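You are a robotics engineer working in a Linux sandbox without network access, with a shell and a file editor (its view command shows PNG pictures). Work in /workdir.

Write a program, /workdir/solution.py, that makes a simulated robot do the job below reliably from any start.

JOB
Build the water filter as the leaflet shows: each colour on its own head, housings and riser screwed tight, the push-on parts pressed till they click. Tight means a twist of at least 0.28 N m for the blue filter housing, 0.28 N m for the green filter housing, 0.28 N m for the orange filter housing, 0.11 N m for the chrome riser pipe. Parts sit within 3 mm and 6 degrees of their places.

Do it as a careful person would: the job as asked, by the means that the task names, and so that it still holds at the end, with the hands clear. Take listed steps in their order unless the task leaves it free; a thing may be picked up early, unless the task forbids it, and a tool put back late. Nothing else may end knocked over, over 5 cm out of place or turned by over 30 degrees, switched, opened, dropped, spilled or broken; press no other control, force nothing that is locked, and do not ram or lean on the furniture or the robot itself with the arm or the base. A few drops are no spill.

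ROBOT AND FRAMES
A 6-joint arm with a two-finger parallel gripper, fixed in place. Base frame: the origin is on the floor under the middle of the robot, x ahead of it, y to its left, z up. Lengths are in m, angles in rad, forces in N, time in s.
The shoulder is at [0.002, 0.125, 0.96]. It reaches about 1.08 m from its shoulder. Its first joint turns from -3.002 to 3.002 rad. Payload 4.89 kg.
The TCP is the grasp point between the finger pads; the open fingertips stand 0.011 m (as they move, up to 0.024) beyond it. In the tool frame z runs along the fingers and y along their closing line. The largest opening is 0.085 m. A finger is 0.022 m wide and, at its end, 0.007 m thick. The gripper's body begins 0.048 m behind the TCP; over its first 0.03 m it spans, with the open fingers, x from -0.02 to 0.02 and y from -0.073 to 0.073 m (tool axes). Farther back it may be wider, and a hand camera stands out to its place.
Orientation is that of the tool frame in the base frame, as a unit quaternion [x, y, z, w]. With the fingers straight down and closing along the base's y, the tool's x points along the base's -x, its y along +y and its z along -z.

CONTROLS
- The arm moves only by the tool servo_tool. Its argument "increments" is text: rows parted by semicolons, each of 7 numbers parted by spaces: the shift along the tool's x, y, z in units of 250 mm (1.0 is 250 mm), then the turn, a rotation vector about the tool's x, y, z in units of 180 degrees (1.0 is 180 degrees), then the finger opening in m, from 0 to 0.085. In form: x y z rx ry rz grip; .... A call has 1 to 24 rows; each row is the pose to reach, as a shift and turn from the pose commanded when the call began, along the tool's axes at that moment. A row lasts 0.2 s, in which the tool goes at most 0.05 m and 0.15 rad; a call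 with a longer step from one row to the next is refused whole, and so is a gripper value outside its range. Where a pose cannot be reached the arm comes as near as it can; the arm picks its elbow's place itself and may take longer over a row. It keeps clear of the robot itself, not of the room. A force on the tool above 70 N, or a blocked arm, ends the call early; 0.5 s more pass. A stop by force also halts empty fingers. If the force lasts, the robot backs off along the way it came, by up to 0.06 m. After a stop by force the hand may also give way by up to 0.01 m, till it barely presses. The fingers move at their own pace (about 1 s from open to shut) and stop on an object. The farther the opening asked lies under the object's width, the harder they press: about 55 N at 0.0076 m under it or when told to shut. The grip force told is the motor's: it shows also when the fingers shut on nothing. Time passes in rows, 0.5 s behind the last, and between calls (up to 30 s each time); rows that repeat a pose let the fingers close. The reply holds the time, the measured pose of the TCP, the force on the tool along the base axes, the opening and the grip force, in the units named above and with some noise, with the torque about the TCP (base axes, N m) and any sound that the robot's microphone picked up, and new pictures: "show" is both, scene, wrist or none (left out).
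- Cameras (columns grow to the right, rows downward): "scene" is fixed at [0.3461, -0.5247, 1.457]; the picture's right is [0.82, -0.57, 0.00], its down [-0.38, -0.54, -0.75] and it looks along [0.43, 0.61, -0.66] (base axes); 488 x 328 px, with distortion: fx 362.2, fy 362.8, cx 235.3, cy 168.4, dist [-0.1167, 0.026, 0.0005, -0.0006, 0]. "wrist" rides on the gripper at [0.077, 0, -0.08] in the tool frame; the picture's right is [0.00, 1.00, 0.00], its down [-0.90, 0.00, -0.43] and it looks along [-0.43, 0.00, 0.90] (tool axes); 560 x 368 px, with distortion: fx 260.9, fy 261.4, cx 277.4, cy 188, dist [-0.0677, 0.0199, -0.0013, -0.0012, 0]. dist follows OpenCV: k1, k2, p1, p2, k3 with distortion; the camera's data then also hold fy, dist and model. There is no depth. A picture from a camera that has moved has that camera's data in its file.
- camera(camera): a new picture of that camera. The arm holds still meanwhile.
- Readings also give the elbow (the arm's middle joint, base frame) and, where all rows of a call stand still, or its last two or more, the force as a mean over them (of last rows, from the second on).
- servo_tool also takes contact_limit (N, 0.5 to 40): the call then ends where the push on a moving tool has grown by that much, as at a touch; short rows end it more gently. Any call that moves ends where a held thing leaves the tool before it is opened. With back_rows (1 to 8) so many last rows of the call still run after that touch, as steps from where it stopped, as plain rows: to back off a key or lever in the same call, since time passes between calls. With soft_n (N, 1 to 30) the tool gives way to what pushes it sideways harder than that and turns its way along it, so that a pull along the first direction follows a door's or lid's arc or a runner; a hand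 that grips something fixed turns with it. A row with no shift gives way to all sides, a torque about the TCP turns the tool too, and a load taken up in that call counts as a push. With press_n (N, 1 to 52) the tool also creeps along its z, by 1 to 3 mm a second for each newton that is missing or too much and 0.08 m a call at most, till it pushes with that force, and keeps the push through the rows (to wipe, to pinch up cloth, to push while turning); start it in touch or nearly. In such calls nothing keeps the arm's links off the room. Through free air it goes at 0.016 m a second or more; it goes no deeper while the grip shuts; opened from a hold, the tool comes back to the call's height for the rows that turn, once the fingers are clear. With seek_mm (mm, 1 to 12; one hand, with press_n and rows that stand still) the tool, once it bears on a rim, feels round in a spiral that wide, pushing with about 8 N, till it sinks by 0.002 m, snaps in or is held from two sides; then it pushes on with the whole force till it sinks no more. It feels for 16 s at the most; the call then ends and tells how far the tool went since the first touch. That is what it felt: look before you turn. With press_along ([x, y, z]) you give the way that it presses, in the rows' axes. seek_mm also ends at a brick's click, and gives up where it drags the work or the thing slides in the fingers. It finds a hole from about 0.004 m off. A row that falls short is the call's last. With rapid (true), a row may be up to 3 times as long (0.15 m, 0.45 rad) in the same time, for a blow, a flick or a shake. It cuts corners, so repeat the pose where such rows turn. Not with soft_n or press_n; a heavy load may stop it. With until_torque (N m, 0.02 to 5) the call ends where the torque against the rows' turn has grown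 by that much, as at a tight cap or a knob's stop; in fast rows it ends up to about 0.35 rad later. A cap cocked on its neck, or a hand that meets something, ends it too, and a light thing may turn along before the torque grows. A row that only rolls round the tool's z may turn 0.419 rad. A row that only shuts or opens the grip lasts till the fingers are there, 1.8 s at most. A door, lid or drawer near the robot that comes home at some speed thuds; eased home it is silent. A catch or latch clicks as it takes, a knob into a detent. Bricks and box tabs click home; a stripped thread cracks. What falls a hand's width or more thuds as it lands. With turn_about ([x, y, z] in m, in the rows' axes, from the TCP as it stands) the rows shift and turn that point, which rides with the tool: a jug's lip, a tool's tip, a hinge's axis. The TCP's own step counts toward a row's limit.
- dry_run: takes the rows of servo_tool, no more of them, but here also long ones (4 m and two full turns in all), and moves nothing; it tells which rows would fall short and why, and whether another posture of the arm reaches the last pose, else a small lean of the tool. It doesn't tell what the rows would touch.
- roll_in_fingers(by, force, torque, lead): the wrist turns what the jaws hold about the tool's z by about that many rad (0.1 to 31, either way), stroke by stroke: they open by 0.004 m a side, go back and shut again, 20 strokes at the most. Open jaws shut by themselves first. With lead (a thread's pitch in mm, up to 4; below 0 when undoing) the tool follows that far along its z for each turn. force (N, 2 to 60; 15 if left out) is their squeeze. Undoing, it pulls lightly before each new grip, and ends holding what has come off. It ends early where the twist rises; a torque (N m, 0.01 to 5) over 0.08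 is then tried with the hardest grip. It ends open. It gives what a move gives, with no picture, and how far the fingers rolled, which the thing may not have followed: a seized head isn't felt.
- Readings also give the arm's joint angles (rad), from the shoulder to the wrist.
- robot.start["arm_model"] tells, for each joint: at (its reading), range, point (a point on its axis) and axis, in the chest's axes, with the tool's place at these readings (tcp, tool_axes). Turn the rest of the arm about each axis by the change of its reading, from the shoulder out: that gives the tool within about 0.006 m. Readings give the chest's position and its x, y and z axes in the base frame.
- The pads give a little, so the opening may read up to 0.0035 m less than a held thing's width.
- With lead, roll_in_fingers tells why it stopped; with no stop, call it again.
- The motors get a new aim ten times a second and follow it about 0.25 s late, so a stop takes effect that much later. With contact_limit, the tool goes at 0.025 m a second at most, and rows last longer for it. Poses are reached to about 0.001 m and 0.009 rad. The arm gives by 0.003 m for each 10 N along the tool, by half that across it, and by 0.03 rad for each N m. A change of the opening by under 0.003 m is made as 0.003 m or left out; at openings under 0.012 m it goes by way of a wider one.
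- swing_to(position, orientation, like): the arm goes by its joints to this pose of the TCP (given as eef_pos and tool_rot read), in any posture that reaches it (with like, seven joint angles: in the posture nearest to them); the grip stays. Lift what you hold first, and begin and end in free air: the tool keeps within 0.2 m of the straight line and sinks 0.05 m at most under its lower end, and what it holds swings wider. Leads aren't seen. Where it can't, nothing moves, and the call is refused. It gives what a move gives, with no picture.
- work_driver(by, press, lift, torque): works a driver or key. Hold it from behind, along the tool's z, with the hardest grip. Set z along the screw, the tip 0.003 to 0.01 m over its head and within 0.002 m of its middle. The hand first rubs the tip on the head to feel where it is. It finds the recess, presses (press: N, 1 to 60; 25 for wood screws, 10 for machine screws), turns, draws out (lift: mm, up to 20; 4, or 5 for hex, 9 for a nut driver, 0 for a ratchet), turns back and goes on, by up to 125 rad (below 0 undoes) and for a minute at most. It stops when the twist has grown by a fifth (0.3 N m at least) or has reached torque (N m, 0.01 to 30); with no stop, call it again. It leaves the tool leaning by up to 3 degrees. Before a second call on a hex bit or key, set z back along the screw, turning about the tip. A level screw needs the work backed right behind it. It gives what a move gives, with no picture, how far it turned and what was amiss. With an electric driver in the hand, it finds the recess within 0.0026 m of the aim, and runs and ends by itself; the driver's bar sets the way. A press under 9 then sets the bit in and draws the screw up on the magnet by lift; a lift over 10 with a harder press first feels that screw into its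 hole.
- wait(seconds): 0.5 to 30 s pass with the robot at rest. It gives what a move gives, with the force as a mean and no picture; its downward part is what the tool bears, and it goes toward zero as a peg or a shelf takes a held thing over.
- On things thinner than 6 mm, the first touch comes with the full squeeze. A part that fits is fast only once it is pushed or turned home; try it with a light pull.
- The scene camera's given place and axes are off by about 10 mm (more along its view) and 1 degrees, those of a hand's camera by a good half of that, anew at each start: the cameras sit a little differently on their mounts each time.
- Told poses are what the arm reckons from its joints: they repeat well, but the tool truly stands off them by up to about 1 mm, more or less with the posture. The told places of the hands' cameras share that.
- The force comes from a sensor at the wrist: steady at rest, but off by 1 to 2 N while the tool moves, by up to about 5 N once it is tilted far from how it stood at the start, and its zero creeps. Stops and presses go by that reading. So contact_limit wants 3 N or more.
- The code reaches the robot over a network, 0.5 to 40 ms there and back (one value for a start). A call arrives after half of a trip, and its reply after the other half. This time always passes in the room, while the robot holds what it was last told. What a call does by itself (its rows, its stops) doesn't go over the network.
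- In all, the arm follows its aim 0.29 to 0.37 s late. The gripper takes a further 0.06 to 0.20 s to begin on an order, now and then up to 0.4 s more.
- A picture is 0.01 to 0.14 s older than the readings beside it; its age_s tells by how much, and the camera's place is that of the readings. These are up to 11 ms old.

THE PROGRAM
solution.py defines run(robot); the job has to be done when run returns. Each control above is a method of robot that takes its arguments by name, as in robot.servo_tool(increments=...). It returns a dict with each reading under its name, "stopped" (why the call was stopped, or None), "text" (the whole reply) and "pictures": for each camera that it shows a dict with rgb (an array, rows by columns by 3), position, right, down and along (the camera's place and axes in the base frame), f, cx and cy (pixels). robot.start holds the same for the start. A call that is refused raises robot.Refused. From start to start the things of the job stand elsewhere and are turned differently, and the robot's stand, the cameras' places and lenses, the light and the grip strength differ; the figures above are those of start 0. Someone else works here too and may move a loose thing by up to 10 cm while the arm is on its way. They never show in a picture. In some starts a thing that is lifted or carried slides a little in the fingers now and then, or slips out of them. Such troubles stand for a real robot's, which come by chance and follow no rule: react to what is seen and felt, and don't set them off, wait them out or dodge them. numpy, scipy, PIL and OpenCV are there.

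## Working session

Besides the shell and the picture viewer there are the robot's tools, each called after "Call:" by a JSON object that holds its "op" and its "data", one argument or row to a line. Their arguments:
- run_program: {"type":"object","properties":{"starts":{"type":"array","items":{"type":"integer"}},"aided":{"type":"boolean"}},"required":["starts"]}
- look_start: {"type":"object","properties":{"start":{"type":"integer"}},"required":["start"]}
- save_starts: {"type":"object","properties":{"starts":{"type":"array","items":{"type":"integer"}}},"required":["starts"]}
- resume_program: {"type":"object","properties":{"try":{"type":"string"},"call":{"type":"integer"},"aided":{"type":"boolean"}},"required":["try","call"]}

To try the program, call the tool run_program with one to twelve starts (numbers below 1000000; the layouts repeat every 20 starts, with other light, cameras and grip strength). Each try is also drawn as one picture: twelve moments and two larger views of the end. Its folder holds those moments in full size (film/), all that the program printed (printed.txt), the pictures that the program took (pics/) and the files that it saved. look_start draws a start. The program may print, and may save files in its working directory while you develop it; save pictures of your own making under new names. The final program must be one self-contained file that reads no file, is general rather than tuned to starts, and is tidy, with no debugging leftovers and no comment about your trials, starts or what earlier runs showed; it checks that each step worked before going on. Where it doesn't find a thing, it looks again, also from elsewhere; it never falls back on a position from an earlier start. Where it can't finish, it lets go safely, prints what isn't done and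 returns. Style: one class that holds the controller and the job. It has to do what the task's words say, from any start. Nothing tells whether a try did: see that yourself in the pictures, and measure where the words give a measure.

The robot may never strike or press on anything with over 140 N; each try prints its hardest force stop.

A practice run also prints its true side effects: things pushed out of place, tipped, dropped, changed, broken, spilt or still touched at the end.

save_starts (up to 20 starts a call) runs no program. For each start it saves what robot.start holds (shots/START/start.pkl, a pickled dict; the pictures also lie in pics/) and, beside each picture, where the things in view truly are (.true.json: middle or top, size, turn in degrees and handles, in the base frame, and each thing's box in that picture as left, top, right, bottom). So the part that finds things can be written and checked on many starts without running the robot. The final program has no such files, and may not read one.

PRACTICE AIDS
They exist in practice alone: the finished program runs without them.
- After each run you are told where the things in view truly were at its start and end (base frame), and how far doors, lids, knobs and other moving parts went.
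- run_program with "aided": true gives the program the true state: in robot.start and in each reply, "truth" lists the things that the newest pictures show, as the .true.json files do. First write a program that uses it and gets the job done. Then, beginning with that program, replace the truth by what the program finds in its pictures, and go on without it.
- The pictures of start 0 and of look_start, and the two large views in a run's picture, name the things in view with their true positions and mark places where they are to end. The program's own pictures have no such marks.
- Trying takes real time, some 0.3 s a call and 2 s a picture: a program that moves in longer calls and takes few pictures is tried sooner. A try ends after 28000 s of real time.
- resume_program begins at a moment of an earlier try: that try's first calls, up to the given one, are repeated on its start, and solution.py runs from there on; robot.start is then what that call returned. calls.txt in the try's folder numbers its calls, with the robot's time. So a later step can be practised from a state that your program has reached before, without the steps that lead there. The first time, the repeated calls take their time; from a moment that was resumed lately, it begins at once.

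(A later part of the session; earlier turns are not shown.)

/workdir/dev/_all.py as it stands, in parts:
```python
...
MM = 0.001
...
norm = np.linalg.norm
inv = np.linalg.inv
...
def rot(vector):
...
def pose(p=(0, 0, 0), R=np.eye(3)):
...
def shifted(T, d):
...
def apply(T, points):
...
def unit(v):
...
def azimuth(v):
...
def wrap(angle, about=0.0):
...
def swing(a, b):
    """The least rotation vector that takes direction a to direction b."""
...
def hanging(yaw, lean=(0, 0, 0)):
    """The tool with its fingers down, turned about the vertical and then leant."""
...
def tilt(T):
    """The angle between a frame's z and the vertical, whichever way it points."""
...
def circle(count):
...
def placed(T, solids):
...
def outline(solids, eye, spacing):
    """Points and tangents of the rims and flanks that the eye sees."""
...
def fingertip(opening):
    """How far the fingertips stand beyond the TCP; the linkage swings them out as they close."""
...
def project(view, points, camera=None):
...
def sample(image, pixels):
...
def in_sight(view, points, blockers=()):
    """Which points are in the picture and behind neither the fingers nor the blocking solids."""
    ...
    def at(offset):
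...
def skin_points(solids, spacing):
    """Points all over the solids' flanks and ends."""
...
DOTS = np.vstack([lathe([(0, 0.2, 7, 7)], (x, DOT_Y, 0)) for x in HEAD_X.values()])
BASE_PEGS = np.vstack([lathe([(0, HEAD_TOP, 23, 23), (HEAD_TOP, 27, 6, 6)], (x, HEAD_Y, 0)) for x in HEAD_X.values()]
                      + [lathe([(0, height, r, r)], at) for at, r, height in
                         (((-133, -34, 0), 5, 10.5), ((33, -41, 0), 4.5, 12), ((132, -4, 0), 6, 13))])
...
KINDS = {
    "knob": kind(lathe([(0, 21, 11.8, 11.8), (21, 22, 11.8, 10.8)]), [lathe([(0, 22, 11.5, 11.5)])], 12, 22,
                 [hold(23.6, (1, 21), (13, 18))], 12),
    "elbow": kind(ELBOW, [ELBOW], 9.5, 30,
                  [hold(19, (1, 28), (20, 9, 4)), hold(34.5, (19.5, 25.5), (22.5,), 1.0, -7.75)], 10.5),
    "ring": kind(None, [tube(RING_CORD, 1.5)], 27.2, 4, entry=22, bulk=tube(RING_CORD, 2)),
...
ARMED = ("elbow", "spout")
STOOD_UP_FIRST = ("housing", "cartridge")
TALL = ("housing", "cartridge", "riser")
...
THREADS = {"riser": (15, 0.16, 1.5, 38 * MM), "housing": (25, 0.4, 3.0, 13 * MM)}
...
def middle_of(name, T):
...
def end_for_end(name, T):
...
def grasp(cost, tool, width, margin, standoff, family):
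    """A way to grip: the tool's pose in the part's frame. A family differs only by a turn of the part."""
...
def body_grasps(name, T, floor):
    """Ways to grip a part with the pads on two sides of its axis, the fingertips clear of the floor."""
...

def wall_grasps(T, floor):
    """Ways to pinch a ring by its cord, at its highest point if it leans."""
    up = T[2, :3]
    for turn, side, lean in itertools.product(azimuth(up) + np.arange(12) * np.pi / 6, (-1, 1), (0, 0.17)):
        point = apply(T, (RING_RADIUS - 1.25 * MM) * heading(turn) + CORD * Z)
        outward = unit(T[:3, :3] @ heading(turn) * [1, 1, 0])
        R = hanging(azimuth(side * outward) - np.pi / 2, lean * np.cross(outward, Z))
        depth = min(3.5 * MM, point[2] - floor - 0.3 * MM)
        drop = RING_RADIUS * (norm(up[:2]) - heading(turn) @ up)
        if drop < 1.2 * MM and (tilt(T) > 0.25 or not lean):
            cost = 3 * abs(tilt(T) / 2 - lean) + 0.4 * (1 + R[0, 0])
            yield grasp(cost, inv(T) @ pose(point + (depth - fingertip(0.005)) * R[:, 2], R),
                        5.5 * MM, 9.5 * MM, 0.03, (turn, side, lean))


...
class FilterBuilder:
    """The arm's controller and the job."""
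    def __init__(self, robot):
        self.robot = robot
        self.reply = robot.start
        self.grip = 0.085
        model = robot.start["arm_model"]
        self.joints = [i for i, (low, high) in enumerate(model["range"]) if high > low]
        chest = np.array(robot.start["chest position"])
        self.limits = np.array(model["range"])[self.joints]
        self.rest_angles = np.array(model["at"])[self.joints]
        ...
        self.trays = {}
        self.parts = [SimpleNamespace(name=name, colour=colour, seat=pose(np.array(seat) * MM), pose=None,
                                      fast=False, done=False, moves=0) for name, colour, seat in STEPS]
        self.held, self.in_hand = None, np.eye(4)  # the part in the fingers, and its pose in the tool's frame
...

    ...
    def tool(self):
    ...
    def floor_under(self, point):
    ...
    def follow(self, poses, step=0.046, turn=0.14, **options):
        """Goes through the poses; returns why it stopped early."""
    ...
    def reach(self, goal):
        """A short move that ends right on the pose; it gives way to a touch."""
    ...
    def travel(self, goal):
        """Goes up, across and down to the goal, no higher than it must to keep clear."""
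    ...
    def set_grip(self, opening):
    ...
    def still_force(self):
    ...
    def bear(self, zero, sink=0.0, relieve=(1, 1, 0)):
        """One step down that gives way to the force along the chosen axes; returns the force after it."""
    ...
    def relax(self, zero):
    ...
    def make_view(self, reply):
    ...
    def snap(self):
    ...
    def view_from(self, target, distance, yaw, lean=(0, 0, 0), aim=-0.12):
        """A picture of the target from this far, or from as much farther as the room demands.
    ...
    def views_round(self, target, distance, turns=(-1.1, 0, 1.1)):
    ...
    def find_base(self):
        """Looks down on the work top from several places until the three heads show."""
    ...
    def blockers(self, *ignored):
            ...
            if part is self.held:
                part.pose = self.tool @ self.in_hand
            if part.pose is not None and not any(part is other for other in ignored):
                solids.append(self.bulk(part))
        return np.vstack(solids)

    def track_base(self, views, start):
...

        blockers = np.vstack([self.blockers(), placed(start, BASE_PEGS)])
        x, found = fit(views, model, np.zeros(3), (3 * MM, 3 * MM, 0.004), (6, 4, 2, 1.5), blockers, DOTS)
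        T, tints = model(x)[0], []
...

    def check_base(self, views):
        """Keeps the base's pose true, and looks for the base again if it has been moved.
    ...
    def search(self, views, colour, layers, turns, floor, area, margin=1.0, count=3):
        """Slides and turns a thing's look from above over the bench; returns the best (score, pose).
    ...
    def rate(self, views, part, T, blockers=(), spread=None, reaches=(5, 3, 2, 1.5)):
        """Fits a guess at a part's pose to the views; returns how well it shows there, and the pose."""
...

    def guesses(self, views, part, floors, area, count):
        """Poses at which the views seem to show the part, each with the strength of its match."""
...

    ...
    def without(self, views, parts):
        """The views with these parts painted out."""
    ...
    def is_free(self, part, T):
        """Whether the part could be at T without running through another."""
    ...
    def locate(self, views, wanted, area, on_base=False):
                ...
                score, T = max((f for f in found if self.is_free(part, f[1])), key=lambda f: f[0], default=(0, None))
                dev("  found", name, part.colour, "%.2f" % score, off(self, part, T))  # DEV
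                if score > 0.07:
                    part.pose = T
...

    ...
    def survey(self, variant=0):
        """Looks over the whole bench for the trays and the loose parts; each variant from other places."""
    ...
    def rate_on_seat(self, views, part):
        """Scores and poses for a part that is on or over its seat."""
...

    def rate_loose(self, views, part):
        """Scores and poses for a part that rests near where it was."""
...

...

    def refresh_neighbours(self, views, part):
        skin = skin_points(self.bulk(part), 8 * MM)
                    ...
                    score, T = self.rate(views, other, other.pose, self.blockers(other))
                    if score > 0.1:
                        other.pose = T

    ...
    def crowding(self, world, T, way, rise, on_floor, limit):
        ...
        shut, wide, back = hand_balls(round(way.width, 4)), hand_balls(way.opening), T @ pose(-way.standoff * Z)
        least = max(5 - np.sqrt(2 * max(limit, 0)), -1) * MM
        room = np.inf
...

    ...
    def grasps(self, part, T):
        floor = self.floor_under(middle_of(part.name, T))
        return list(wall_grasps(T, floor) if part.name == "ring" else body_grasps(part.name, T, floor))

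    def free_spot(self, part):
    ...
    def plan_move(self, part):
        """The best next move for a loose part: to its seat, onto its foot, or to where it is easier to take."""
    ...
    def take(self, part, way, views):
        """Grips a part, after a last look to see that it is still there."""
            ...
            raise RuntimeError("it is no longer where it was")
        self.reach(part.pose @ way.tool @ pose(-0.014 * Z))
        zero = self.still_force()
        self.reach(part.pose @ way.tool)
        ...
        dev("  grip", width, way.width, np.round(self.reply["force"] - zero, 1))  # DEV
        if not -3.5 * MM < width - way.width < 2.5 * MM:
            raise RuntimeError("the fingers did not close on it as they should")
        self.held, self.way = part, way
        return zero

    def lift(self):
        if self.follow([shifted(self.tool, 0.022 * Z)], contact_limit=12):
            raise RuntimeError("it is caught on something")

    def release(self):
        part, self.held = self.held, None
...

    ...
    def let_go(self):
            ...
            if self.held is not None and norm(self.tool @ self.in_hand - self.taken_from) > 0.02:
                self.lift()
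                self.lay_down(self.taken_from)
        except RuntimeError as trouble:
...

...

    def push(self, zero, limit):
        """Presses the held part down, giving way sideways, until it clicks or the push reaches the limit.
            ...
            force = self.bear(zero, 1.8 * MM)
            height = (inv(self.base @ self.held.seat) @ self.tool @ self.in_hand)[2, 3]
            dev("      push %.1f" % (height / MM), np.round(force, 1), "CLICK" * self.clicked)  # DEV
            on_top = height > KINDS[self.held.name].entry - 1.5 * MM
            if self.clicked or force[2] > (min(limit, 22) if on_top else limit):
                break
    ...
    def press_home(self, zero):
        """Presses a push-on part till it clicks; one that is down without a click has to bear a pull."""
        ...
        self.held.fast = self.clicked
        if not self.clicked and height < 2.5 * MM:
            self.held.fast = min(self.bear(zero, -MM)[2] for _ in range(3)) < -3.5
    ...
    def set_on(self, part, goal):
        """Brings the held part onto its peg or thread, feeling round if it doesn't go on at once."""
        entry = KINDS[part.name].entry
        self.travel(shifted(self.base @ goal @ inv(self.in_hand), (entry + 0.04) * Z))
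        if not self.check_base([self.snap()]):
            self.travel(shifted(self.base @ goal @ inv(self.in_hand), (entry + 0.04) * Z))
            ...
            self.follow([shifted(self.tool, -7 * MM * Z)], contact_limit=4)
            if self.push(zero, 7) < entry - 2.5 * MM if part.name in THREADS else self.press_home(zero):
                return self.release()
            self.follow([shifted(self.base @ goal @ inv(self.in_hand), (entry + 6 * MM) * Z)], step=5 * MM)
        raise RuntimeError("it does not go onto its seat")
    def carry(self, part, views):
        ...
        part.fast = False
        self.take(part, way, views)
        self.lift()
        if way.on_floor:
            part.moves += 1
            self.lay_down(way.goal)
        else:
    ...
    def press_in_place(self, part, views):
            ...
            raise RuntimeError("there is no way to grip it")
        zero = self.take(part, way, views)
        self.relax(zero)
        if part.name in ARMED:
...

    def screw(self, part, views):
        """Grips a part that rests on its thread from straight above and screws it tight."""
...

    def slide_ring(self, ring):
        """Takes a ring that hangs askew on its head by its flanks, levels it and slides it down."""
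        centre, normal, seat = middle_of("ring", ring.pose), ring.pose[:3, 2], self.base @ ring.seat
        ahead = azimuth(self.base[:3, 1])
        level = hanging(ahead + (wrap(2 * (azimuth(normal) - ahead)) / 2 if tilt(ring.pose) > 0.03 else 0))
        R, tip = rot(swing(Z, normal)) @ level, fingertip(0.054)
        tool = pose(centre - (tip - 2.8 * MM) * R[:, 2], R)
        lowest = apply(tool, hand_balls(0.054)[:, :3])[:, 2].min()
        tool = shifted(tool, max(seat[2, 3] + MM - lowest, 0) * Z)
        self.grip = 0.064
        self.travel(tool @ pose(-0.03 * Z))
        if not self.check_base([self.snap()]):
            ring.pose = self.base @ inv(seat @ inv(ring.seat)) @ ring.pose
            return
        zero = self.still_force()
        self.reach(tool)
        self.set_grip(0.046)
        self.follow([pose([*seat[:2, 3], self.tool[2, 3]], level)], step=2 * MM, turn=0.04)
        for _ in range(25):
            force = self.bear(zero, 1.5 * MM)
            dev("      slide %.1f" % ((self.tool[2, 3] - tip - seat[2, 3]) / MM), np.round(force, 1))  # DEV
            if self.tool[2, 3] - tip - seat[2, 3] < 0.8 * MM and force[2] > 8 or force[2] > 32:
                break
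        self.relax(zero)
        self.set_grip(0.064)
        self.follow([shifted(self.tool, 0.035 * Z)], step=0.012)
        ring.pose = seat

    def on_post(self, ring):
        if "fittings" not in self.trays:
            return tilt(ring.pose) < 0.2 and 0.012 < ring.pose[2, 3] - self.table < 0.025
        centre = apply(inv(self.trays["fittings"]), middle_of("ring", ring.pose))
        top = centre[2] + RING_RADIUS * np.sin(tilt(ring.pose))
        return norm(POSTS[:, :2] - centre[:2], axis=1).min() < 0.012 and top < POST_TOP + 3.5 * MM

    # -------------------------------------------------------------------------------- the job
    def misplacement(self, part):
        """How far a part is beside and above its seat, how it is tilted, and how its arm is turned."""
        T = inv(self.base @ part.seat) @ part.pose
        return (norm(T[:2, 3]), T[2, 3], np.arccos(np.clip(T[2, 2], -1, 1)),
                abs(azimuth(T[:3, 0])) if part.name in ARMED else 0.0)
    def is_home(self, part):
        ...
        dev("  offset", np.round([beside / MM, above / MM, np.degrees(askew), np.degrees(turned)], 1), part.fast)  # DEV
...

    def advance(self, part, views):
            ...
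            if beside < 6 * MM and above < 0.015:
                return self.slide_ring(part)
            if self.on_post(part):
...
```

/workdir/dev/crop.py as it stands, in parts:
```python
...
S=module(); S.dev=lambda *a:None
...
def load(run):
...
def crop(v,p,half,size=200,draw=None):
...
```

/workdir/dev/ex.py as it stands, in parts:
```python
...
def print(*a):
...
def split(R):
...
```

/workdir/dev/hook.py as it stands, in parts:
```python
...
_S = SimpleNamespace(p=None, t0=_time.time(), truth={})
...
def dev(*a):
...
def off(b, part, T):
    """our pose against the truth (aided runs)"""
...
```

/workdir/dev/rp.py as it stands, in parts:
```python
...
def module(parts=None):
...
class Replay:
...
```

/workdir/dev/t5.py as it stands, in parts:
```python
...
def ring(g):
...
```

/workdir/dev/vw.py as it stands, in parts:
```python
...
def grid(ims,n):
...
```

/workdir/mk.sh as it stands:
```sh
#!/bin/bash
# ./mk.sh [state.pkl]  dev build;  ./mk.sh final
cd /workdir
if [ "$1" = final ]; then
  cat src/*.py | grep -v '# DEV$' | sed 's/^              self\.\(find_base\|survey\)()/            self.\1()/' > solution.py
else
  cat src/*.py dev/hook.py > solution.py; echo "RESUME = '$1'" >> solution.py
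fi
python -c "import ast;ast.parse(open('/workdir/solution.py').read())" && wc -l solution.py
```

```bash
cd /workdir; cp -r src old/src_027; python - <<'E'
def sub(f,a,b):
    s=open(f).read(); assert s.count(a)==1,(f,a,s.count(a)); open(f,'w').write(s.replace(a,b))
def between(f,a,b,new):
    s=open(f).read(); i=s.index(a); j=s.index(b,i+1); open(f,'w').write(s[:i]+new+s[j:])
B,C,D,F,P,J=['src/%s.py'%n for n in 'b_parts c_arm d_look e_find f_plan g_job'.split()]
sub(B,'''STOOD_UP_FIRST''','''SOCKETED = ("knob", "cartridge", "cap")  # their ends are told apart by the hole in the lower one
# The least score at which a part counts as seen.
SURE = {"knob": 0.22, "elbow": 0.16, "ring": 0.45, "cartridge": 0.18, "riser": 0.15, "housing": 0.2, "cap": 0.2,
        "spout": 0.18}
STOOD_UP_FIRST''')
sub(B,'''def wall_grasps''','''def end_grasps(name, T):
    """Ways to grip a small lying part by its two ends, for which the upper half of them is enough."""
    length, down = KINDS[name].length, unit(-T[2, :3] * [1, 1, 0])
    for side, lean, bite in itertools.product((-1, 1), (0, -0.3, 0.3), np.array([5, 2, 0, -1.5, -3]) * MM):
        R = rot(lean * Z) @ np.c_[np.cross(side * Z, down), side * Z, down]
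        cost = 2 + 3 * abs(lean) + 0.05 * (5 - bite / MM) ** 2 + 0.4 * (1 + T[0, :3] @ R[:, 0])
        for margin, dearer in ((12 * MM, 0), (7 * MM, 2.5)):
            yield grasp(cost + dearer, pose(length / 2 * Z + (bite - fingertip(length)) * R[:, 2], R), length, margin,
                        0.035, (length, side, lean, bite, margin))


def wall_grasps''')
sub(P,'''        return list(wall_grasps(T, floor) if part.name == "ring" else body_grasps(part.name, T, floor))
''','''        ways = list(wall_grasps(T, floor) if part.name == "ring" else body_grasps(part.name, T, floor))
        if part.name in ("knob", "elbow", "cap") and tilt(T) > 1.4:
            ways += end_grasps(part.name, T)
        for way in ways:
            way.cost += 4 * sum(norm(T @ way.tool - missed) < 0.2 for missed in part.missed)
        return ways
''')
sub(P,"least = max(5 - np.sqrt(2 * max(limit, 0)), -1) * MM","least = max(5 - np.sqrt(2 * max(limit, 0)), 0.6) * MM")
sub(C,"done=False, moves=0)","done=False, moves=0, missed=[])")
sub(D,'''        blockers = np.vstack([self.blockers(), placed(start, BASE_PEGS)])
''','''        views = [v for v in views if unit(v.camera[:3, 3] - apply(start, DOTS[1, :3]))[2] > 0.35]
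        blockers = np.vstack([self.blockers(), placed(start, BASE_PEGS)])
''')
between(F,'    def rate_loose','    def refresh_neighbours','''    def rate_loose(self, views, part, within):
        """Scores and poses for a part that rests within this distance of where it was."""
        middle, blockers = middle_of(part.name, part.pose), self.blockers(part)
        others = self.without(views, [p for p in self.parts if p is not part])
        found = self.guesses(others, part, [self.floor_under(middle)], (middle, within, within), 3)
        tries = [part.pose] + [T for _, T in found]
        if part.name in THREADS:
            tries += [end_for_end(part.name, T) for T in tries if tilt(T) > 0.8]
        rated = [self.rate(views, part, T, blockers) for T in tries]
        return [(score, T) for score, T in rated if self.is_free(part, T)]

    def recognise(self, views, part):
        """The part's best pose in close views of where it was, and its score as a share of a sure one."""
        beside, _, askew, _ = self.misplacement(part)
        rated = [(0.0, None)]
        if beside < 8 * MM and askew < 0.5:
            rated += [(1.3 * score, T) for score, T in self.rate_on_seat(views, part)]
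        for within, enough in ((0.05, 1.0), (0.14, 1.6)):
            if max(score for score, _ in rated) < enough * SURE[part.name]:
                rated += self.rate_loose(views, part, within)
        score, T = max(rated, key=lambda r: r[0])
        dev("  seen", part.name, np.round(sorted([r[0] for r in rated])[::-1][:5], 2), off(self, part, T))  # DEV
        return T, score / SURE[part.name]

    def hole_signs(self, views, part):
        """For each end that shows, whether it speaks for the part's pose (above zero) or for its reverse."""
        shape, signs = KINDS[part.name], []
        face = shape.radius * np.vstack([0.72 * circle(16), 0.28 * circle(12)])
        for view, (height, outward) in itertools.product(views, ((0, -1), (shape.length, 1))):
            points = apply(part.pose, face + height * Z)
            facing = outward * part.pose[:3, 2] @ unit(view.camera[:3, 3] - points[0])
            if facing > 0.4 and in_sight(view, points, self.blockers(part)).all():
                light = np.log(sample(view.image, project(view, points)).max(1) + 8)
                signs.append(-outward * (np.mean(abs(light[16:] - np.median(light[:16]))) - 0.15))
        return signs

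    def right_way_round(self, views, part):
        """Looks for the hole in a part's lower end, and turns its pose end for end if that is the other one."""
        axis, middle = part.pose[:3, 2], middle_of(part.name, part.pose)
        away = unit(axis * [1, 1, 0]) * np.sign(axis[:2] @ middle[:2])
        signs = self.hole_signs(views, part) if tilt(part.pose) < 0.8 else []
        for side in (away, -away):
            if tilt(part.pose) > 0.8 and not signs:
                end = middle - KINDS[part.name].length / 2 * side
                signs = self.hole_signs([self.view_from(end, 0.17, azimuth(side), 0.45 * np.cross(side, Z))], part)
        dev("  hole", np.round(signs, 2))  # DEV
        if sum(signs) < 0:
            part.pose = self.rate(views, part, end_for_end(part.name, part.pose), self.blockers(part))[1]

    def close_look(self, part, least):
        """Views that show the part surely in their middle, following it if it has moved; else None."""
        self.grip = 0.085
        for _ in range(3):
            before = middle_of(part.name, part.pose)
            views = self.views_round(before, 0.17 + KINDS[part.name].length / 2)
            T, sureness = self.recognise(views, part)
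            if sureness < least / 2:
                break
            part.pose = T
            if norm(middle_of(part.name, T) - before) < 0.025:
                return views if sureness >= least else None
        return None

    def inspect(self, part):
        """Finds a part from close by, and looks over the whole bench when it isn't where it was."""
        for variant, least in enumerate((1.0, 1.0, 0.8, 0.6)):
            if variant:
                self.survey(variant - 1)
                if part.pose is None:
                    part.pose = self.base @ part.seat
            views = None if part.pose is None else self.close_look(part, least)
            if views:
                if part.name in SOCKETED and not part.fast:
                    self.right_way_round(views, part)
                self.refresh_neighbours(views, part)
                return views
        raise LookupError(f"the {part.colour} {part.name} is nowhere to be seen")

''')
sub(F,"if score > 0.1:\n                        other.pose = T","if score > 0.8 * SURE[other.name]:\n                        other.pose = T")
# handling
sub(J,'''        self.reach(part.pose @ way.tool @ pose(-0.014 * Z))
''','''        part.missed.append(part.pose @ way.tool)
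        self.reach(part.pose @ way.tool @ pose(-0.014 * Z))
''')
sub(J,'''        if not -3.5 * MM < width - way.width < 2.5 * MM:''','''        if not -3.5 * MM < width - way.width < 1.8 * MM:''')
between(J,'    def lift(self','    def release','''    def lift(self, zero):
        """Lifts the held part clear; if more comes with it, it is set back."""
        start = self.tool
        if self.follow([shifted(start, 0.022 * Z)], contact_limit=12) or (self.reply["force"] - zero)[2] < -3.5:
            self.follow([start], contact_limit=12)
            raise RuntimeError("it is caught on something")
        dev("  lifted", np.round(self.reply["force"] - zero, 1))  # DEV

''')
sub(J,'''                self.lift()
                self.lay_down''','''                self.follow([shifted(self.tool, 0.022 * Z)], contact_limit=12)
                self.lay_down''')
sub(J,'''        self.take(part, way, views)
        self.lift()
''','''        self.lift(self.take(part, way, views))
''')
sub(J,'''            if self.clicked or force[2] >''','''            if self.clicked or height < -4 * MM or force[2] >''')
sub(J,"if not self.clicked and height < 2.5 * MM:","if not self.clicked and abs(height) < 2.5 * MM:")
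between(J,'''            if self.push(zero, 7) < entry''','''            self.follow([shifted(self.base @ goal @ inv(self.in_hand), (entry + 6''','''            if part.name in SOCKETED:
                seated = self.press_home(zero)
            else:
                seated = -4 * MM < self.push(zero, 7 if part.name in THREADS else 4.5) < entry - 2.5 * MM
                part.fast = self.clicked
            if seated:
                return self.release()
            if self.height_over_seat() < -4 * MM:
                raise RuntimeError("it is not in the fingers as it should be")
''')
sub(J,'''            height = (inv(self.base @ self.held.seat) @ self.tool @ self.in_hand)[2, 3]
''','''            height = self.height_over_seat()
''')
sub(J,'''    def push(self''','''    def height_over_seat(self):
        return (inv(self.base @ self.held.seat) @ self.tool @ self.in_hand)[2, 3]

    def push(self''')
sub(J,'''        """Brings the held part onto its peg or thread, feeling round if it doesn't go on at once."""''',
'''        """Brings the held part onto its peg or thread, feeling round if it doesn't go on at once.

        A part with an arm is only set on, since its aim has to be checked while it can still be turned.
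        """''')
between(J,'''        zero = self.take(part, way, views)
        self.relax(zero)''','    def screw','''        turned = self.misplacement(part)[3]
        zero = self.take(part, way, views)
        self.relax(zero)
        if part.name in ARMED:
            now = self.tool @ self.in_hand
            aimed = pose(now[:3, 3], rot(-azimuth((inv(self.base) @ now)[:3, 0]) * Z) @ now[:3, :3])
            self.follow([aimed @ inv(self.in_hand)], step=MM, turn=0.03, contact_limit=12)
        if not part.fast and turned < 0.1 and not self.press_home(zero):
            self.lift(zero)
            return self.set_on(part, pose(part.seat[:3, 3], (inv(self.base) @ self.tool @ self.in_hand)[:3, :3]))
        self.release()

''')
between(J,'    def slide_ring','    def on_post','''    def slide_ring(self, ring):
        """Takes a ring that hangs askew on its head by its flanks, levels it and slides it down."""
        centre, normal, seat = middle_of("ring", ring.pose), ring.pose[:3, 2], self.base @ ring.seat
        ahead = azimuth(self.base[:3, 1])
        level = hanging(ahead + (wrap(2 * (azimuth(normal) - ahead)) / 2 if tilt(ring.pose) > 0.03 else 0))
        askew, tip = swing(Z, normal), fingertip(0.054)

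        def holding(point, share):
            R = rot(share * askew) @ level
            return pose(point - (tip - 2.8 * MM) * R[:, 2], R)

        self.grip = 0.064
        self.travel(holding(centre, 1) @ pose(-0.03 * Z))
        if not self.check_base([self.snap()]):
            ring.pose = self.base @ inv(seat @ inv(ring.seat)) @ ring.pose
            return
        zero = self.still_force()
        self.reach(holding(centre, 1))
        self.set_grip(0.046)
        # Only near the top of the head's flank can the ring be tipped level without wedging.
        free = np.r_[seat[:2, 3], max(centre[2], seat[2, 3] + 11 * MM)]
        self.follow([holding(free, share) for share in (1, -0.25, 0)], step=2 * MM, turn=0.04)
        for _ in range(20):
            force = self.bear(zero, 1.8 * MM)
            dev("      slide %.1f" % ((self.tool[2, 3] - tip - seat[2, 3]) / MM), np.round(force, 1))  # DEV
            if force[2] > (8 if self.tool[2, 3] - tip - seat[2, 3] < 1.8 * MM else 30):
                break
        self.relax(zero)
        self.set_grip(0.064)
        self.follow([shifted(self.tool, 0.035 * Z)], step=0.012)
        ring.pose, ring.fast = seat, False

    def tamp_ring(self, ring):
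        """Presses a ring that is nearly down flat with the fingertips, at its high side and then crosswise."""
        ahead = azimuth(self.base[:3, 1])
        turn = wrap(2 * (azimuth(ring.pose[:3, 2]) - ahead) + np.pi) / 2
        self.grip = 0.0475
        for yaw in ahead + np.array([turn, turn - np.copysign(np.pi / 2, turn)]):
            def tips_at(height):
                return pose((self.base @ ring.seat)[:3, 3] + (fingertip(self.grip) + height) * Z, hanging(yaw))

            self.travel(tips_at(0.035))
            ring.pose = self.base @ ring.seat
            if not self.check_base([self.snap()]):
                ring.pose = self.base @ ring.seat
                return
            self.reach(tips_at(0.017))
            zero = self.still_force()
            self.follow([tips_at(0.01)], contact_limit=4)
            for _ in range(10):
                force = self.bear(zero, 1.8 * MM)
                dev("      slide tamp %.1f" % ((self.tool[2, 3] - tips_at(0)[2, 3]) / MM), np.round(force, 1))  # DEV
                if force[2] > 9:
                    break
            self.follow([shifted(self.tool, 0.028 * Z)], step=0.012)
        ring.fast = True

''')
sub(J,'''        return ((part.fast or part.name == "ring") and beside < 2.5 * MM and above < 2.4 * MM
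                and askew < np.radians(4.5) and turned < np.radians(3.5))''','''        return part.fast and max(beside, above) < 2.7 * MM and max(askew, turned) < np.radians(5.3)''')
sub(J,'''                return self.slide_ring(part)''','''                return self.tamp_ring(part) if above < 5 * MM and askew < 0.14 else self.slide_ring(part)''')
sub(J,'''        self.held, self.way = part, way
        return zero''','''        self.held, self.way = part, way
        return zero''')
sub(J,'''            part.moves += 1
''','''            part.moves += 1
''')
sub(J,'''        part.pose = self.tool @ self.in_hand
        self.set_grip(self.way.opening)''','''        part.pose = self.tool @ self.in_hand
        if norm(part.pose - self.taken_from) > 0.05:
            part.missed = []
        self.set_grip(self.way.opening)''')
E
./mk.sh
cat > dev/t11.py <<'E'
"""hole signs on logged pictures"""
import sys,re; sys.path.insert(0,'/workdir/dev')
from crop import *
for s in sys.argv[2:]:
    run=f'{sys.argv[1]}_start{s}'; L,d=load(run); o=s+':'
    lines=open(d+'/out.txt').read().split('\n')
    for i,l in enumerate(lines):
        m=re.search(r'^ *(\d+).*===== (\d+) \w+ (knob|cartridge|cap)',l)
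        if not m: continue
        nxt=[x for x in lines[i+1:] if ' seen ' in x]
        if not nxt: continue
        c=int(nxt[0].split()[0]); b,V=views(run,c,3); p=b.parts[int(m[2])]
        if p.pose is None: continue
        T,su=b.recognise(V,p); p.pose=T; o+=' %s%s'%(p.name[:3],np.round(b.hole_signs(V,p),2) if S.tilt(T)<.8 else 'L')
        if S.tilt(T)>.8:
            c2=int([x for x in lines[i+1:] if 'last look' in x][0].split()[0]); _,W=views(run,c2,1,b)
            o+=str(np.round(b.hole_signs(V,p),2))+str(np.round(b.hole_signs(W,p),2))
            c3=int(nxt[1].split()[0]); _,W=views(run,c3,3,b); at=np.array(re.search(r'at \[(.*?)\]',nxt[1])[1].split(),float)/1e3
            p.pose=S.pose(at-[0,0,.039]); o+=' stood'+str(np.round(b.hole_signs(W,p),2))
    print(o,flush=True)
E
(python dev/t11.py 027 0 2 5 11 > v/a.txt 2>&1 & python dev/t11.py 027 1 7 12 8 > v/b.txt 2>&1; wait); cat v/a.txt v/b.txt
```

```text
1821 solution.py
0: kno[0.12 0.12 0.13] carL[][0.12] stood[0.14 0.14 0.15] car[0.14 0.14 0.14] car[0.14 0.14 0.14] cap[0.14 0.13 0.13] cap[0.12 0.14 0.13] cap[0.13 0.13 0.13]
2: kno[0.13 0.12 0.13] carL[][] stood[-0.61 -0.83 -1.13]
5: kno[0.14 0.13 0.12] carL[][] stood[-0.9  -0.82 -0.7 ]
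11: kno[0.13 0.12 0.13] carL[][] stood[0.15 0.14 0.15] car[0.14 0.14 0.13] car[0.14 0.14 0.14] cap[0.14 0.14 0.14] cap[0.13 0.14 0.13] cap[0.14 0.14 0.14]
1: kno[0.13 0.13 0.13] carL[][] stood[0.14 0.14 0.14] car[0.14 0.14 0.14] car[0.13 0.14 0.14] cap[0.14 0.14 0.14] cap[0.13 0.14 0.13] cap[0.13 0.14 0.13]
7: kno[0.13 0.13 0.12] carL[][] stood[-1.11 -0.87 -0.66]
12: kno[0.13 0.12 0.1 ] carL[][] stood[-0.82 -0.71 -0.67]
8: kno[0.13 0.13 0.12] carL[][] stood[0.14 0.15 0.15] car[0.15 0.15 0.14] car[0.15 0.15 0.14]
```

```bash
cd /workdir; python - <<'E'
s=open('src/e_find.py').read()
s=s.replace("signs.append(-outward * (np.mean(abs(light[16:] - np.median(light[:16]))) - 0.15))","signs.append(-outward * min(np.mean(abs(light[16:] - np.median(light[:16]))) - 0.15, 0.15))")
open('src/e_find.py','w').write(s)
E
cat > dev/t12.py <<'E'
"""t12.py run:call:partindex[:x,y,z] ... recognise on logged views, drawn"""
import sys,re,time; sys.path.insert(0,'/workdir/dev')
from crop import *
S.dev=print; out=[]
for a in sys.argv[1:]:
    a=a.split(':'); b,V=views(a[0],int(a[1]),3); p=b.parts[int(a[2])]
    if len(a)>3:
        q=np.array(a[3].split(','),float)/1e3; p.pose=S.shifted(p.pose,q-S.middle_of(p.name,p.pose))
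    t=time.time(); T,su=b.recognise(V,p); m=S.middle_of(p.name,T); print(a,'sure %.2f'%su,m*1e3,'axis',T[:3,2],'%.0fs'%(time.time()-t))
    for v in V:
        pts=S.apply(T,S.outline(S.KINDS[p.name].edges,S.apply(S.inv(T),v.camera[:3,3]),.003)[0])
        out.append(crop(v,m,.08 if p.name in S.TALL else .055,250,pts))
cv2.imwrite('/workdir/v/p.png',grid(out,6))
E
python dev/t12.py 027_start10:81:0 027_start8:675:8 027_start8:715:8:690,-170,755 027_start11:1110:15 027_start0:136:1
```

```text
  seen knob [0.55 0.26 0.18 0.18 0.13] 
['027_start10', '81', '0'] sure 2.50 [ 747.1512 -301.9357  744.4178] axis [-0.0015 -0.0001  1.    ] 1s
  seen riser [0.3  0.17 0.17 0.16 0.15] 
['027_start8', '675', '8'] sure 2.01 [ 658.8682 -193.136   751.2118] axis [-0.9916 -0.1274  0.0217] 3s
  seen riser [0.28 0.2  0.14 0.13 0.12] 
['027_start8', '715', '8', '690,-170,755'] sure 1.85 [ 658.1638 -194.1847  751.6716] axis [-0.9927 -0.1034  0.0614] 3s
  seen spout [0.26 0.26 0.24 0.21 0.14] 
['027_start11', '1110', '15'] sure 1.45 [ 749.6964 -249.5084  741.7605] axis [ 0.4596 -0.8864 -0.0544] 3s
  seen elbow [0.16 0.15 0.14 0.12 0.11] 
['027_start0', '136', '1'] sure 1.03 [ 762.3767 -192.1582  745.9099] axis [-0.9889  0.0981 -0.1119] 1s
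```

View /workdir/v/p.png

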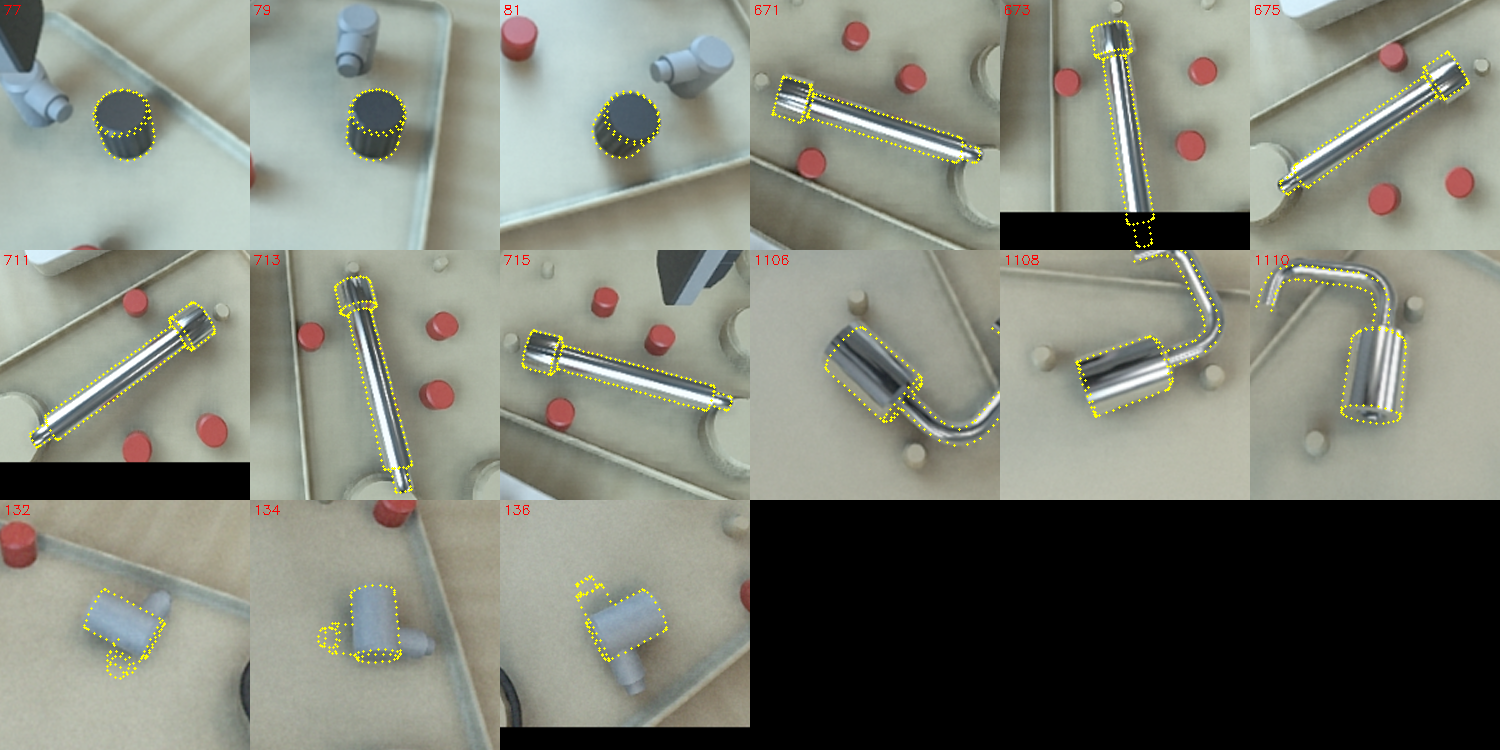

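```bash
cd /workdir; cat > dev/ed.py <<'E'
def sub(f,a,b):
    s=open(f).read(); assert s.count(a)==1,(f,a,s.count(a)); open(f,'w').write(s.replace(a,b))
def between(f,a,b,new):
    s=open(f).read(); i=s.index(a); j=s.index(b,i+1); open(f,'w').write(s[:i]+new+s[j:])
A,B,C,D,F,P,J=['/workdir/src/%s.py'%n for n in 'a_head b_parts c_arm d_look e_find f_plan g_job'.split()]
E
python - <<'E'
import sys; sys.path.insert(0,'dev')
from ed import *
sub(F,'''    def guesses(self''','''    def polish(self, views, part, score, T, blockers=()):
        """Improves on a fit by starting again from poses that it is easily mistaken for."""
        name, skin = part.name, skin_points(KINDS[part.name].bulk, 4 * MM)
        for mirrored in (True, False):
            tries = [T]
            if tilt(T) > 0.8 and mirrored and name not in SOCKETED:
                tries.append(end_for_end(name, T))
            if name in ARMED:
                rolls = (0, np.pi - 0.25, np.pi, np.pi + 0.25) if mirrored else (0, -0.15, 0.15)
                tries = [P @ pose(R=rot(roll * Z)) for P in tries for roll in rolls]
            floor = self.floor_under(middle_of(name, T))
            for P in tries:
                sunk = floor + (0 if mirrored else 2 * MM) - apply(P, skin)[:, 2].min()
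                score, T = max((score, T), self.rate(views, part, shifted(P, sunk * Z), blockers), key=lambda r: r[0])
        return score, T

    def guesses(self''')
sub(F,'''        tries = [part.pose] + [T for _, T in found]
        if part.name in THREADS:
            tries += [end_for_end(part.name, T) for T in tries if tilt(T) > 0.8]
        rated = [self.rate(views, part, T, blockers) for T in tries]
        return [(score, T) for score, T in rated if self.is_free(part, T)]
''','''        rated = [self.rate(views, part, T, blockers) for T in [part.pose] + [T for _, T in found]]
        rated = sorted((r for r in rated if self.is_free(part, r[1])), key=lambda r: -r[0])
        return [self.polish(views, part, *r, blockers) for r in rated[:2]]
''')
sub(F,'''                dev("  found", name''','''                if T is not None:
                    score, T = self.polish(views, part, 0.0, T)
                dev("  found", name''')
sub(F,"if score > 0.07:","if score > 0.5 * SURE[name]:")
E
python dev/t12.py 027_start8:675:8 027_start11:1110:15 027_start0:136:1 027_start9:157:1
```

```text
  seen riser [0.31 0.2  0.11 0.11 0.  ] 
['027_start8', '675', '8'] sure 2.04 [ 658.8247 -192.9927  751.7773] axis [-0.9918 -0.1244  0.0288] 3s
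  seen spout [0.35 0.31 0.  ] 
['027_start11', '1110', '15'] sure 1.93 [ 748.7157 -249.3777  748.9158] axis [ 0.4345 -0.8999  0.036 ] 4s
  seen elbow [0.31 0.22 0.   0.  ] 
['027_start0', '136', '1'] sure 1.96 [ 762.293  -191.8897  746.5967] axis [-0.9862  0.1039 -0.1289] 4s
  seen elbow [0.4 0.4 0. ] 
['027_start9', '157', '1'] sure 2.52 [ 816.4935 -106.3391  744.9368] axis [-0.7995 -0.6007  0.0025] 3s
```

View /workdir/v/p.png

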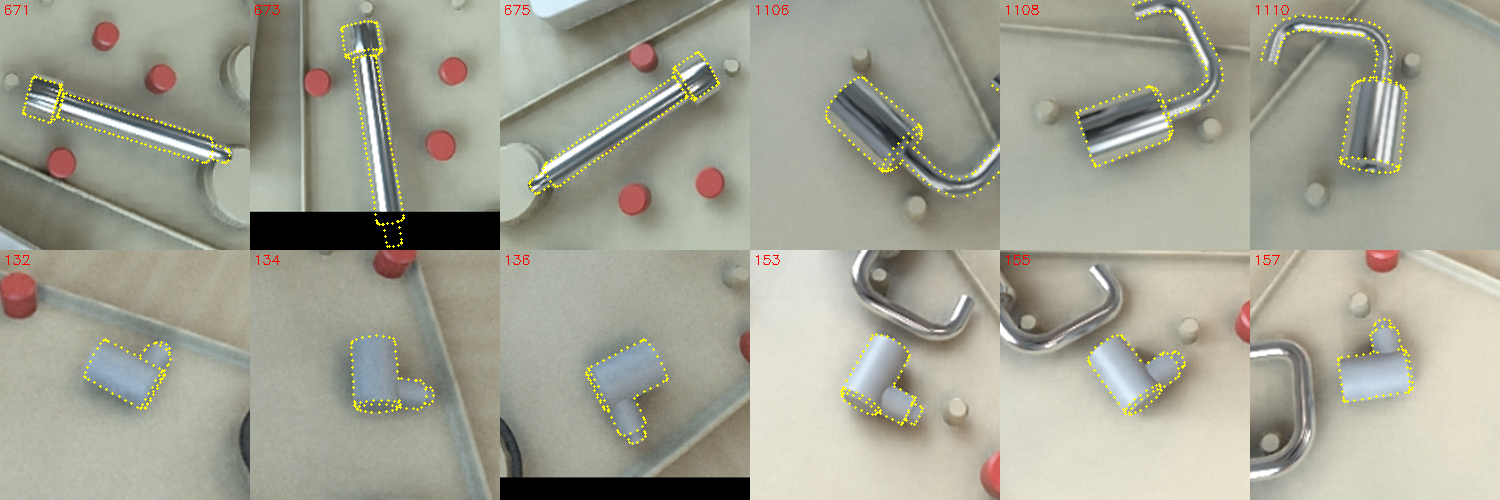

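```bash
cd /workdir; python - <<'E'
import sys; sys.path.insert(0,'dev')
from ed import *
between(F,'''            found = []
            for match, T in self.guesses''','''    def find_trays''','''            found = [(match, *self.rate(views, group[0], T))
                     for match, T in self.guesses(views, group[0], floors, area, len(group) + 3)]
            found.sort(key=lambda f: -f[1] * np.sqrt(f[0]))
            for part in group:
                free = [(score, T) for _, score, T in found if self.is_free(part, T)][:1 + (name in ARMED)]
                score, T = max((self.polish(views, part, *f) for f in free), key=lambda f: f[0], default=(0, None))
                dev("  found", name, part.colour, "%.2f" % score, off(self, part, T))  # DEV
                if score > 0.6 * SURE[name]:
                    part.pose = T
                    views = self.without(views, [part])

''')
E
cat > dev/t13.py <<'E'
"""replay the surveys of a batch, then plan"""
import sys,time,re; sys.path.insert(0,'/workdir/dev')
from rp import *
import types
S=module(); H={}; exec(open('/workdir/dev/hook.py').read().split('def mark')[0],S.__dict__)
for s in sys.argv[2:]:
    R=Replay(f'{sys.argv[1]}_start{s}'); S._S.p=types.SimpleNamespace(log=R.log[:60]); lines=[]; S.dev=lambda *a:lines.append(' '.join(map(str,a)))
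    t=time.time(); b=S.FilterBuilder(R); b.travel=lambda T:setattr(b,'reply',nxt()); 
    def nxt():
        while R.log[R.i+1][0]!='camera': R.i+=1
        return R.log[R.i][2]
    b.follow=lambda *a,**k:None; b.set_grip=lambda *a:None
    def snap():
        b.reply=nxt(); return b.make_view(R.camera())
    b.snap=snap
    b.find_base(); b.survey(); print('start',s,'%.0fs'%(time.time()-t))
    for l in lines:
        m=re.search(r'found (\w+) (\w+) ([\d.]+) (?:at.*ERR \[(.*?)\])?',l)
        if m and 'base' not in l and (float(m[3])<1.2*S.SURE[m[1]] or (m[4] and np.linalg.norm(np.array(m[4].split(),float))>4.5)): print('  ',l[:130])
    pickle.dump({k:v for k,v in vars(b).items() if k not in ('robot','travel','follow','set_grip','snap')},open(f'/workdir/dev/sv/b{s}.pkl','wb'))
    for p in b.parts:
        if p.pose is not None and p.name!='ring':
            t0=time.time(); way=b.plan_move(p); t1=time.time()
            f=lambda w:w and '%.1f %s'%(w.total,np.round(w.family[:6],3))+(' FLOOR tilt %.0f'%np.degrees(S.tilt(w.goal)) if w.on_floor else '')
            if way is None or way.total>5 or (S.tilt(p.pose)>.3 and p.name in('elbow','housing')) or t1-t0>6: print('   plan',p.colour,p.name,'tilt %.0f'%np.degrees(S.tilt(p.pose)),f(way),'| %.1fs'%(t1-t0),flush=True)
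        p.done=True; p.pose=b.base@p.seat
E
(python dev/t13.py 027 0 2 5 7 9 11 > v/a.txt 2>&1 & python dev/t13.py 027 1 4 6 8 10 12 > v/b.txt 2>&1; wait); cat v/a.txt v/b.txt
```

```text
start 0 23s
   plan grey elbow tilt 89 4.8 [ 0.034 45.     0.022  0.006  0.004  0.012] | 1.2s
start 2 22s
   plan grey elbow tilt 87 7.6 [ 0.03  -1.     0.    -0.003  0.012] FLOOR tilt 90 | 1.3s
start 5 21s
   plan grey elbow tilt 88 4.4 [ 0.019 90.     0.004  0.     0.004  0.012] FLOOR tilt 90 | 6.1s
   plan green housing tilt 90 4.1 [  0.054 -75.      0.097   0.      0.004   0.012] FLOOR tilt 0 | 0.9s
   plan red cap tilt 0 5.9 [0.018 0.    0.008 0.006 0.004 0.012] | 0.9s
start 7 22s
   plan grey elbow tilt 87 3.4 [ 0.019 90.     0.004  0.     0.006  0.012] FLOOR tilt 90 | 4.5s
start 9 24s
     found elbow grey 0.30 at [ 823 -108  747] tilt 101 ERR [2.8 4.2 2.4] true tilt 90 yaw -54.0
   plan grey elbow tilt 79 2.8 [ 0.019 90.     0.004  0.     0.009  0.012] FLOOR tilt 90 | 10.5s
   plan green housing tilt 89 1.7 [ 0.054 75.     0.097  0.     0.01   0.012] FLOOR tilt 0 | 0.3s
   plan red cap tilt 0 6.2 [0.018 0.    0.013 0.006 0.006 0.012] | 1.0s
start 11 23s
   plan grey elbow tilt 90 4.6 [0.03  1.    0.3   0.002 0.012] FLOOR tilt 90 | 2.2s
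start 1 21s
   plan grey elbow tilt 85 8.7 [ 0.03  -1.     0.    -0.002  0.012] FLOOR tilt 90 | 1.5s
start 4 22s
   plan grey elbow tilt 88 7.9 [ 0.019 90.     0.004  0.     0.003  0.012] FLOOR tilt 90 | 10.2s
start 6 22s
   plan grey elbow tilt 89 10.2 [  0.034 105.      0.022  -0.006   0.002   0.012] FLOOR tilt 90 | 3.6s
   plan red cap tilt 0 5.5 [  0.018 -30.      0.013   0.006   0.006   0.012] FLOOR tilt 0 | 1.6s
start 8 22s
   plan grey elbow tilt 80 None | 5.8s
   plan green housing tilt 90 0.5 [  0.054 -45.      0.097   0.      0.017   0.012] FLOOR tilt 0 | 0.2s
start 10 22s
start 12 23s
     found elbow grey 0.24 at [ 750 -192  741] tilt 92 ERR [ -1.3 -14.   -3.6] true tilt 90 yaw 84.0
   plan grey elbow tilt 88 3.6 [ 0.03  -1.     0.3    0.005  0.012] FLOOR tilt 90 | 9.2s
```

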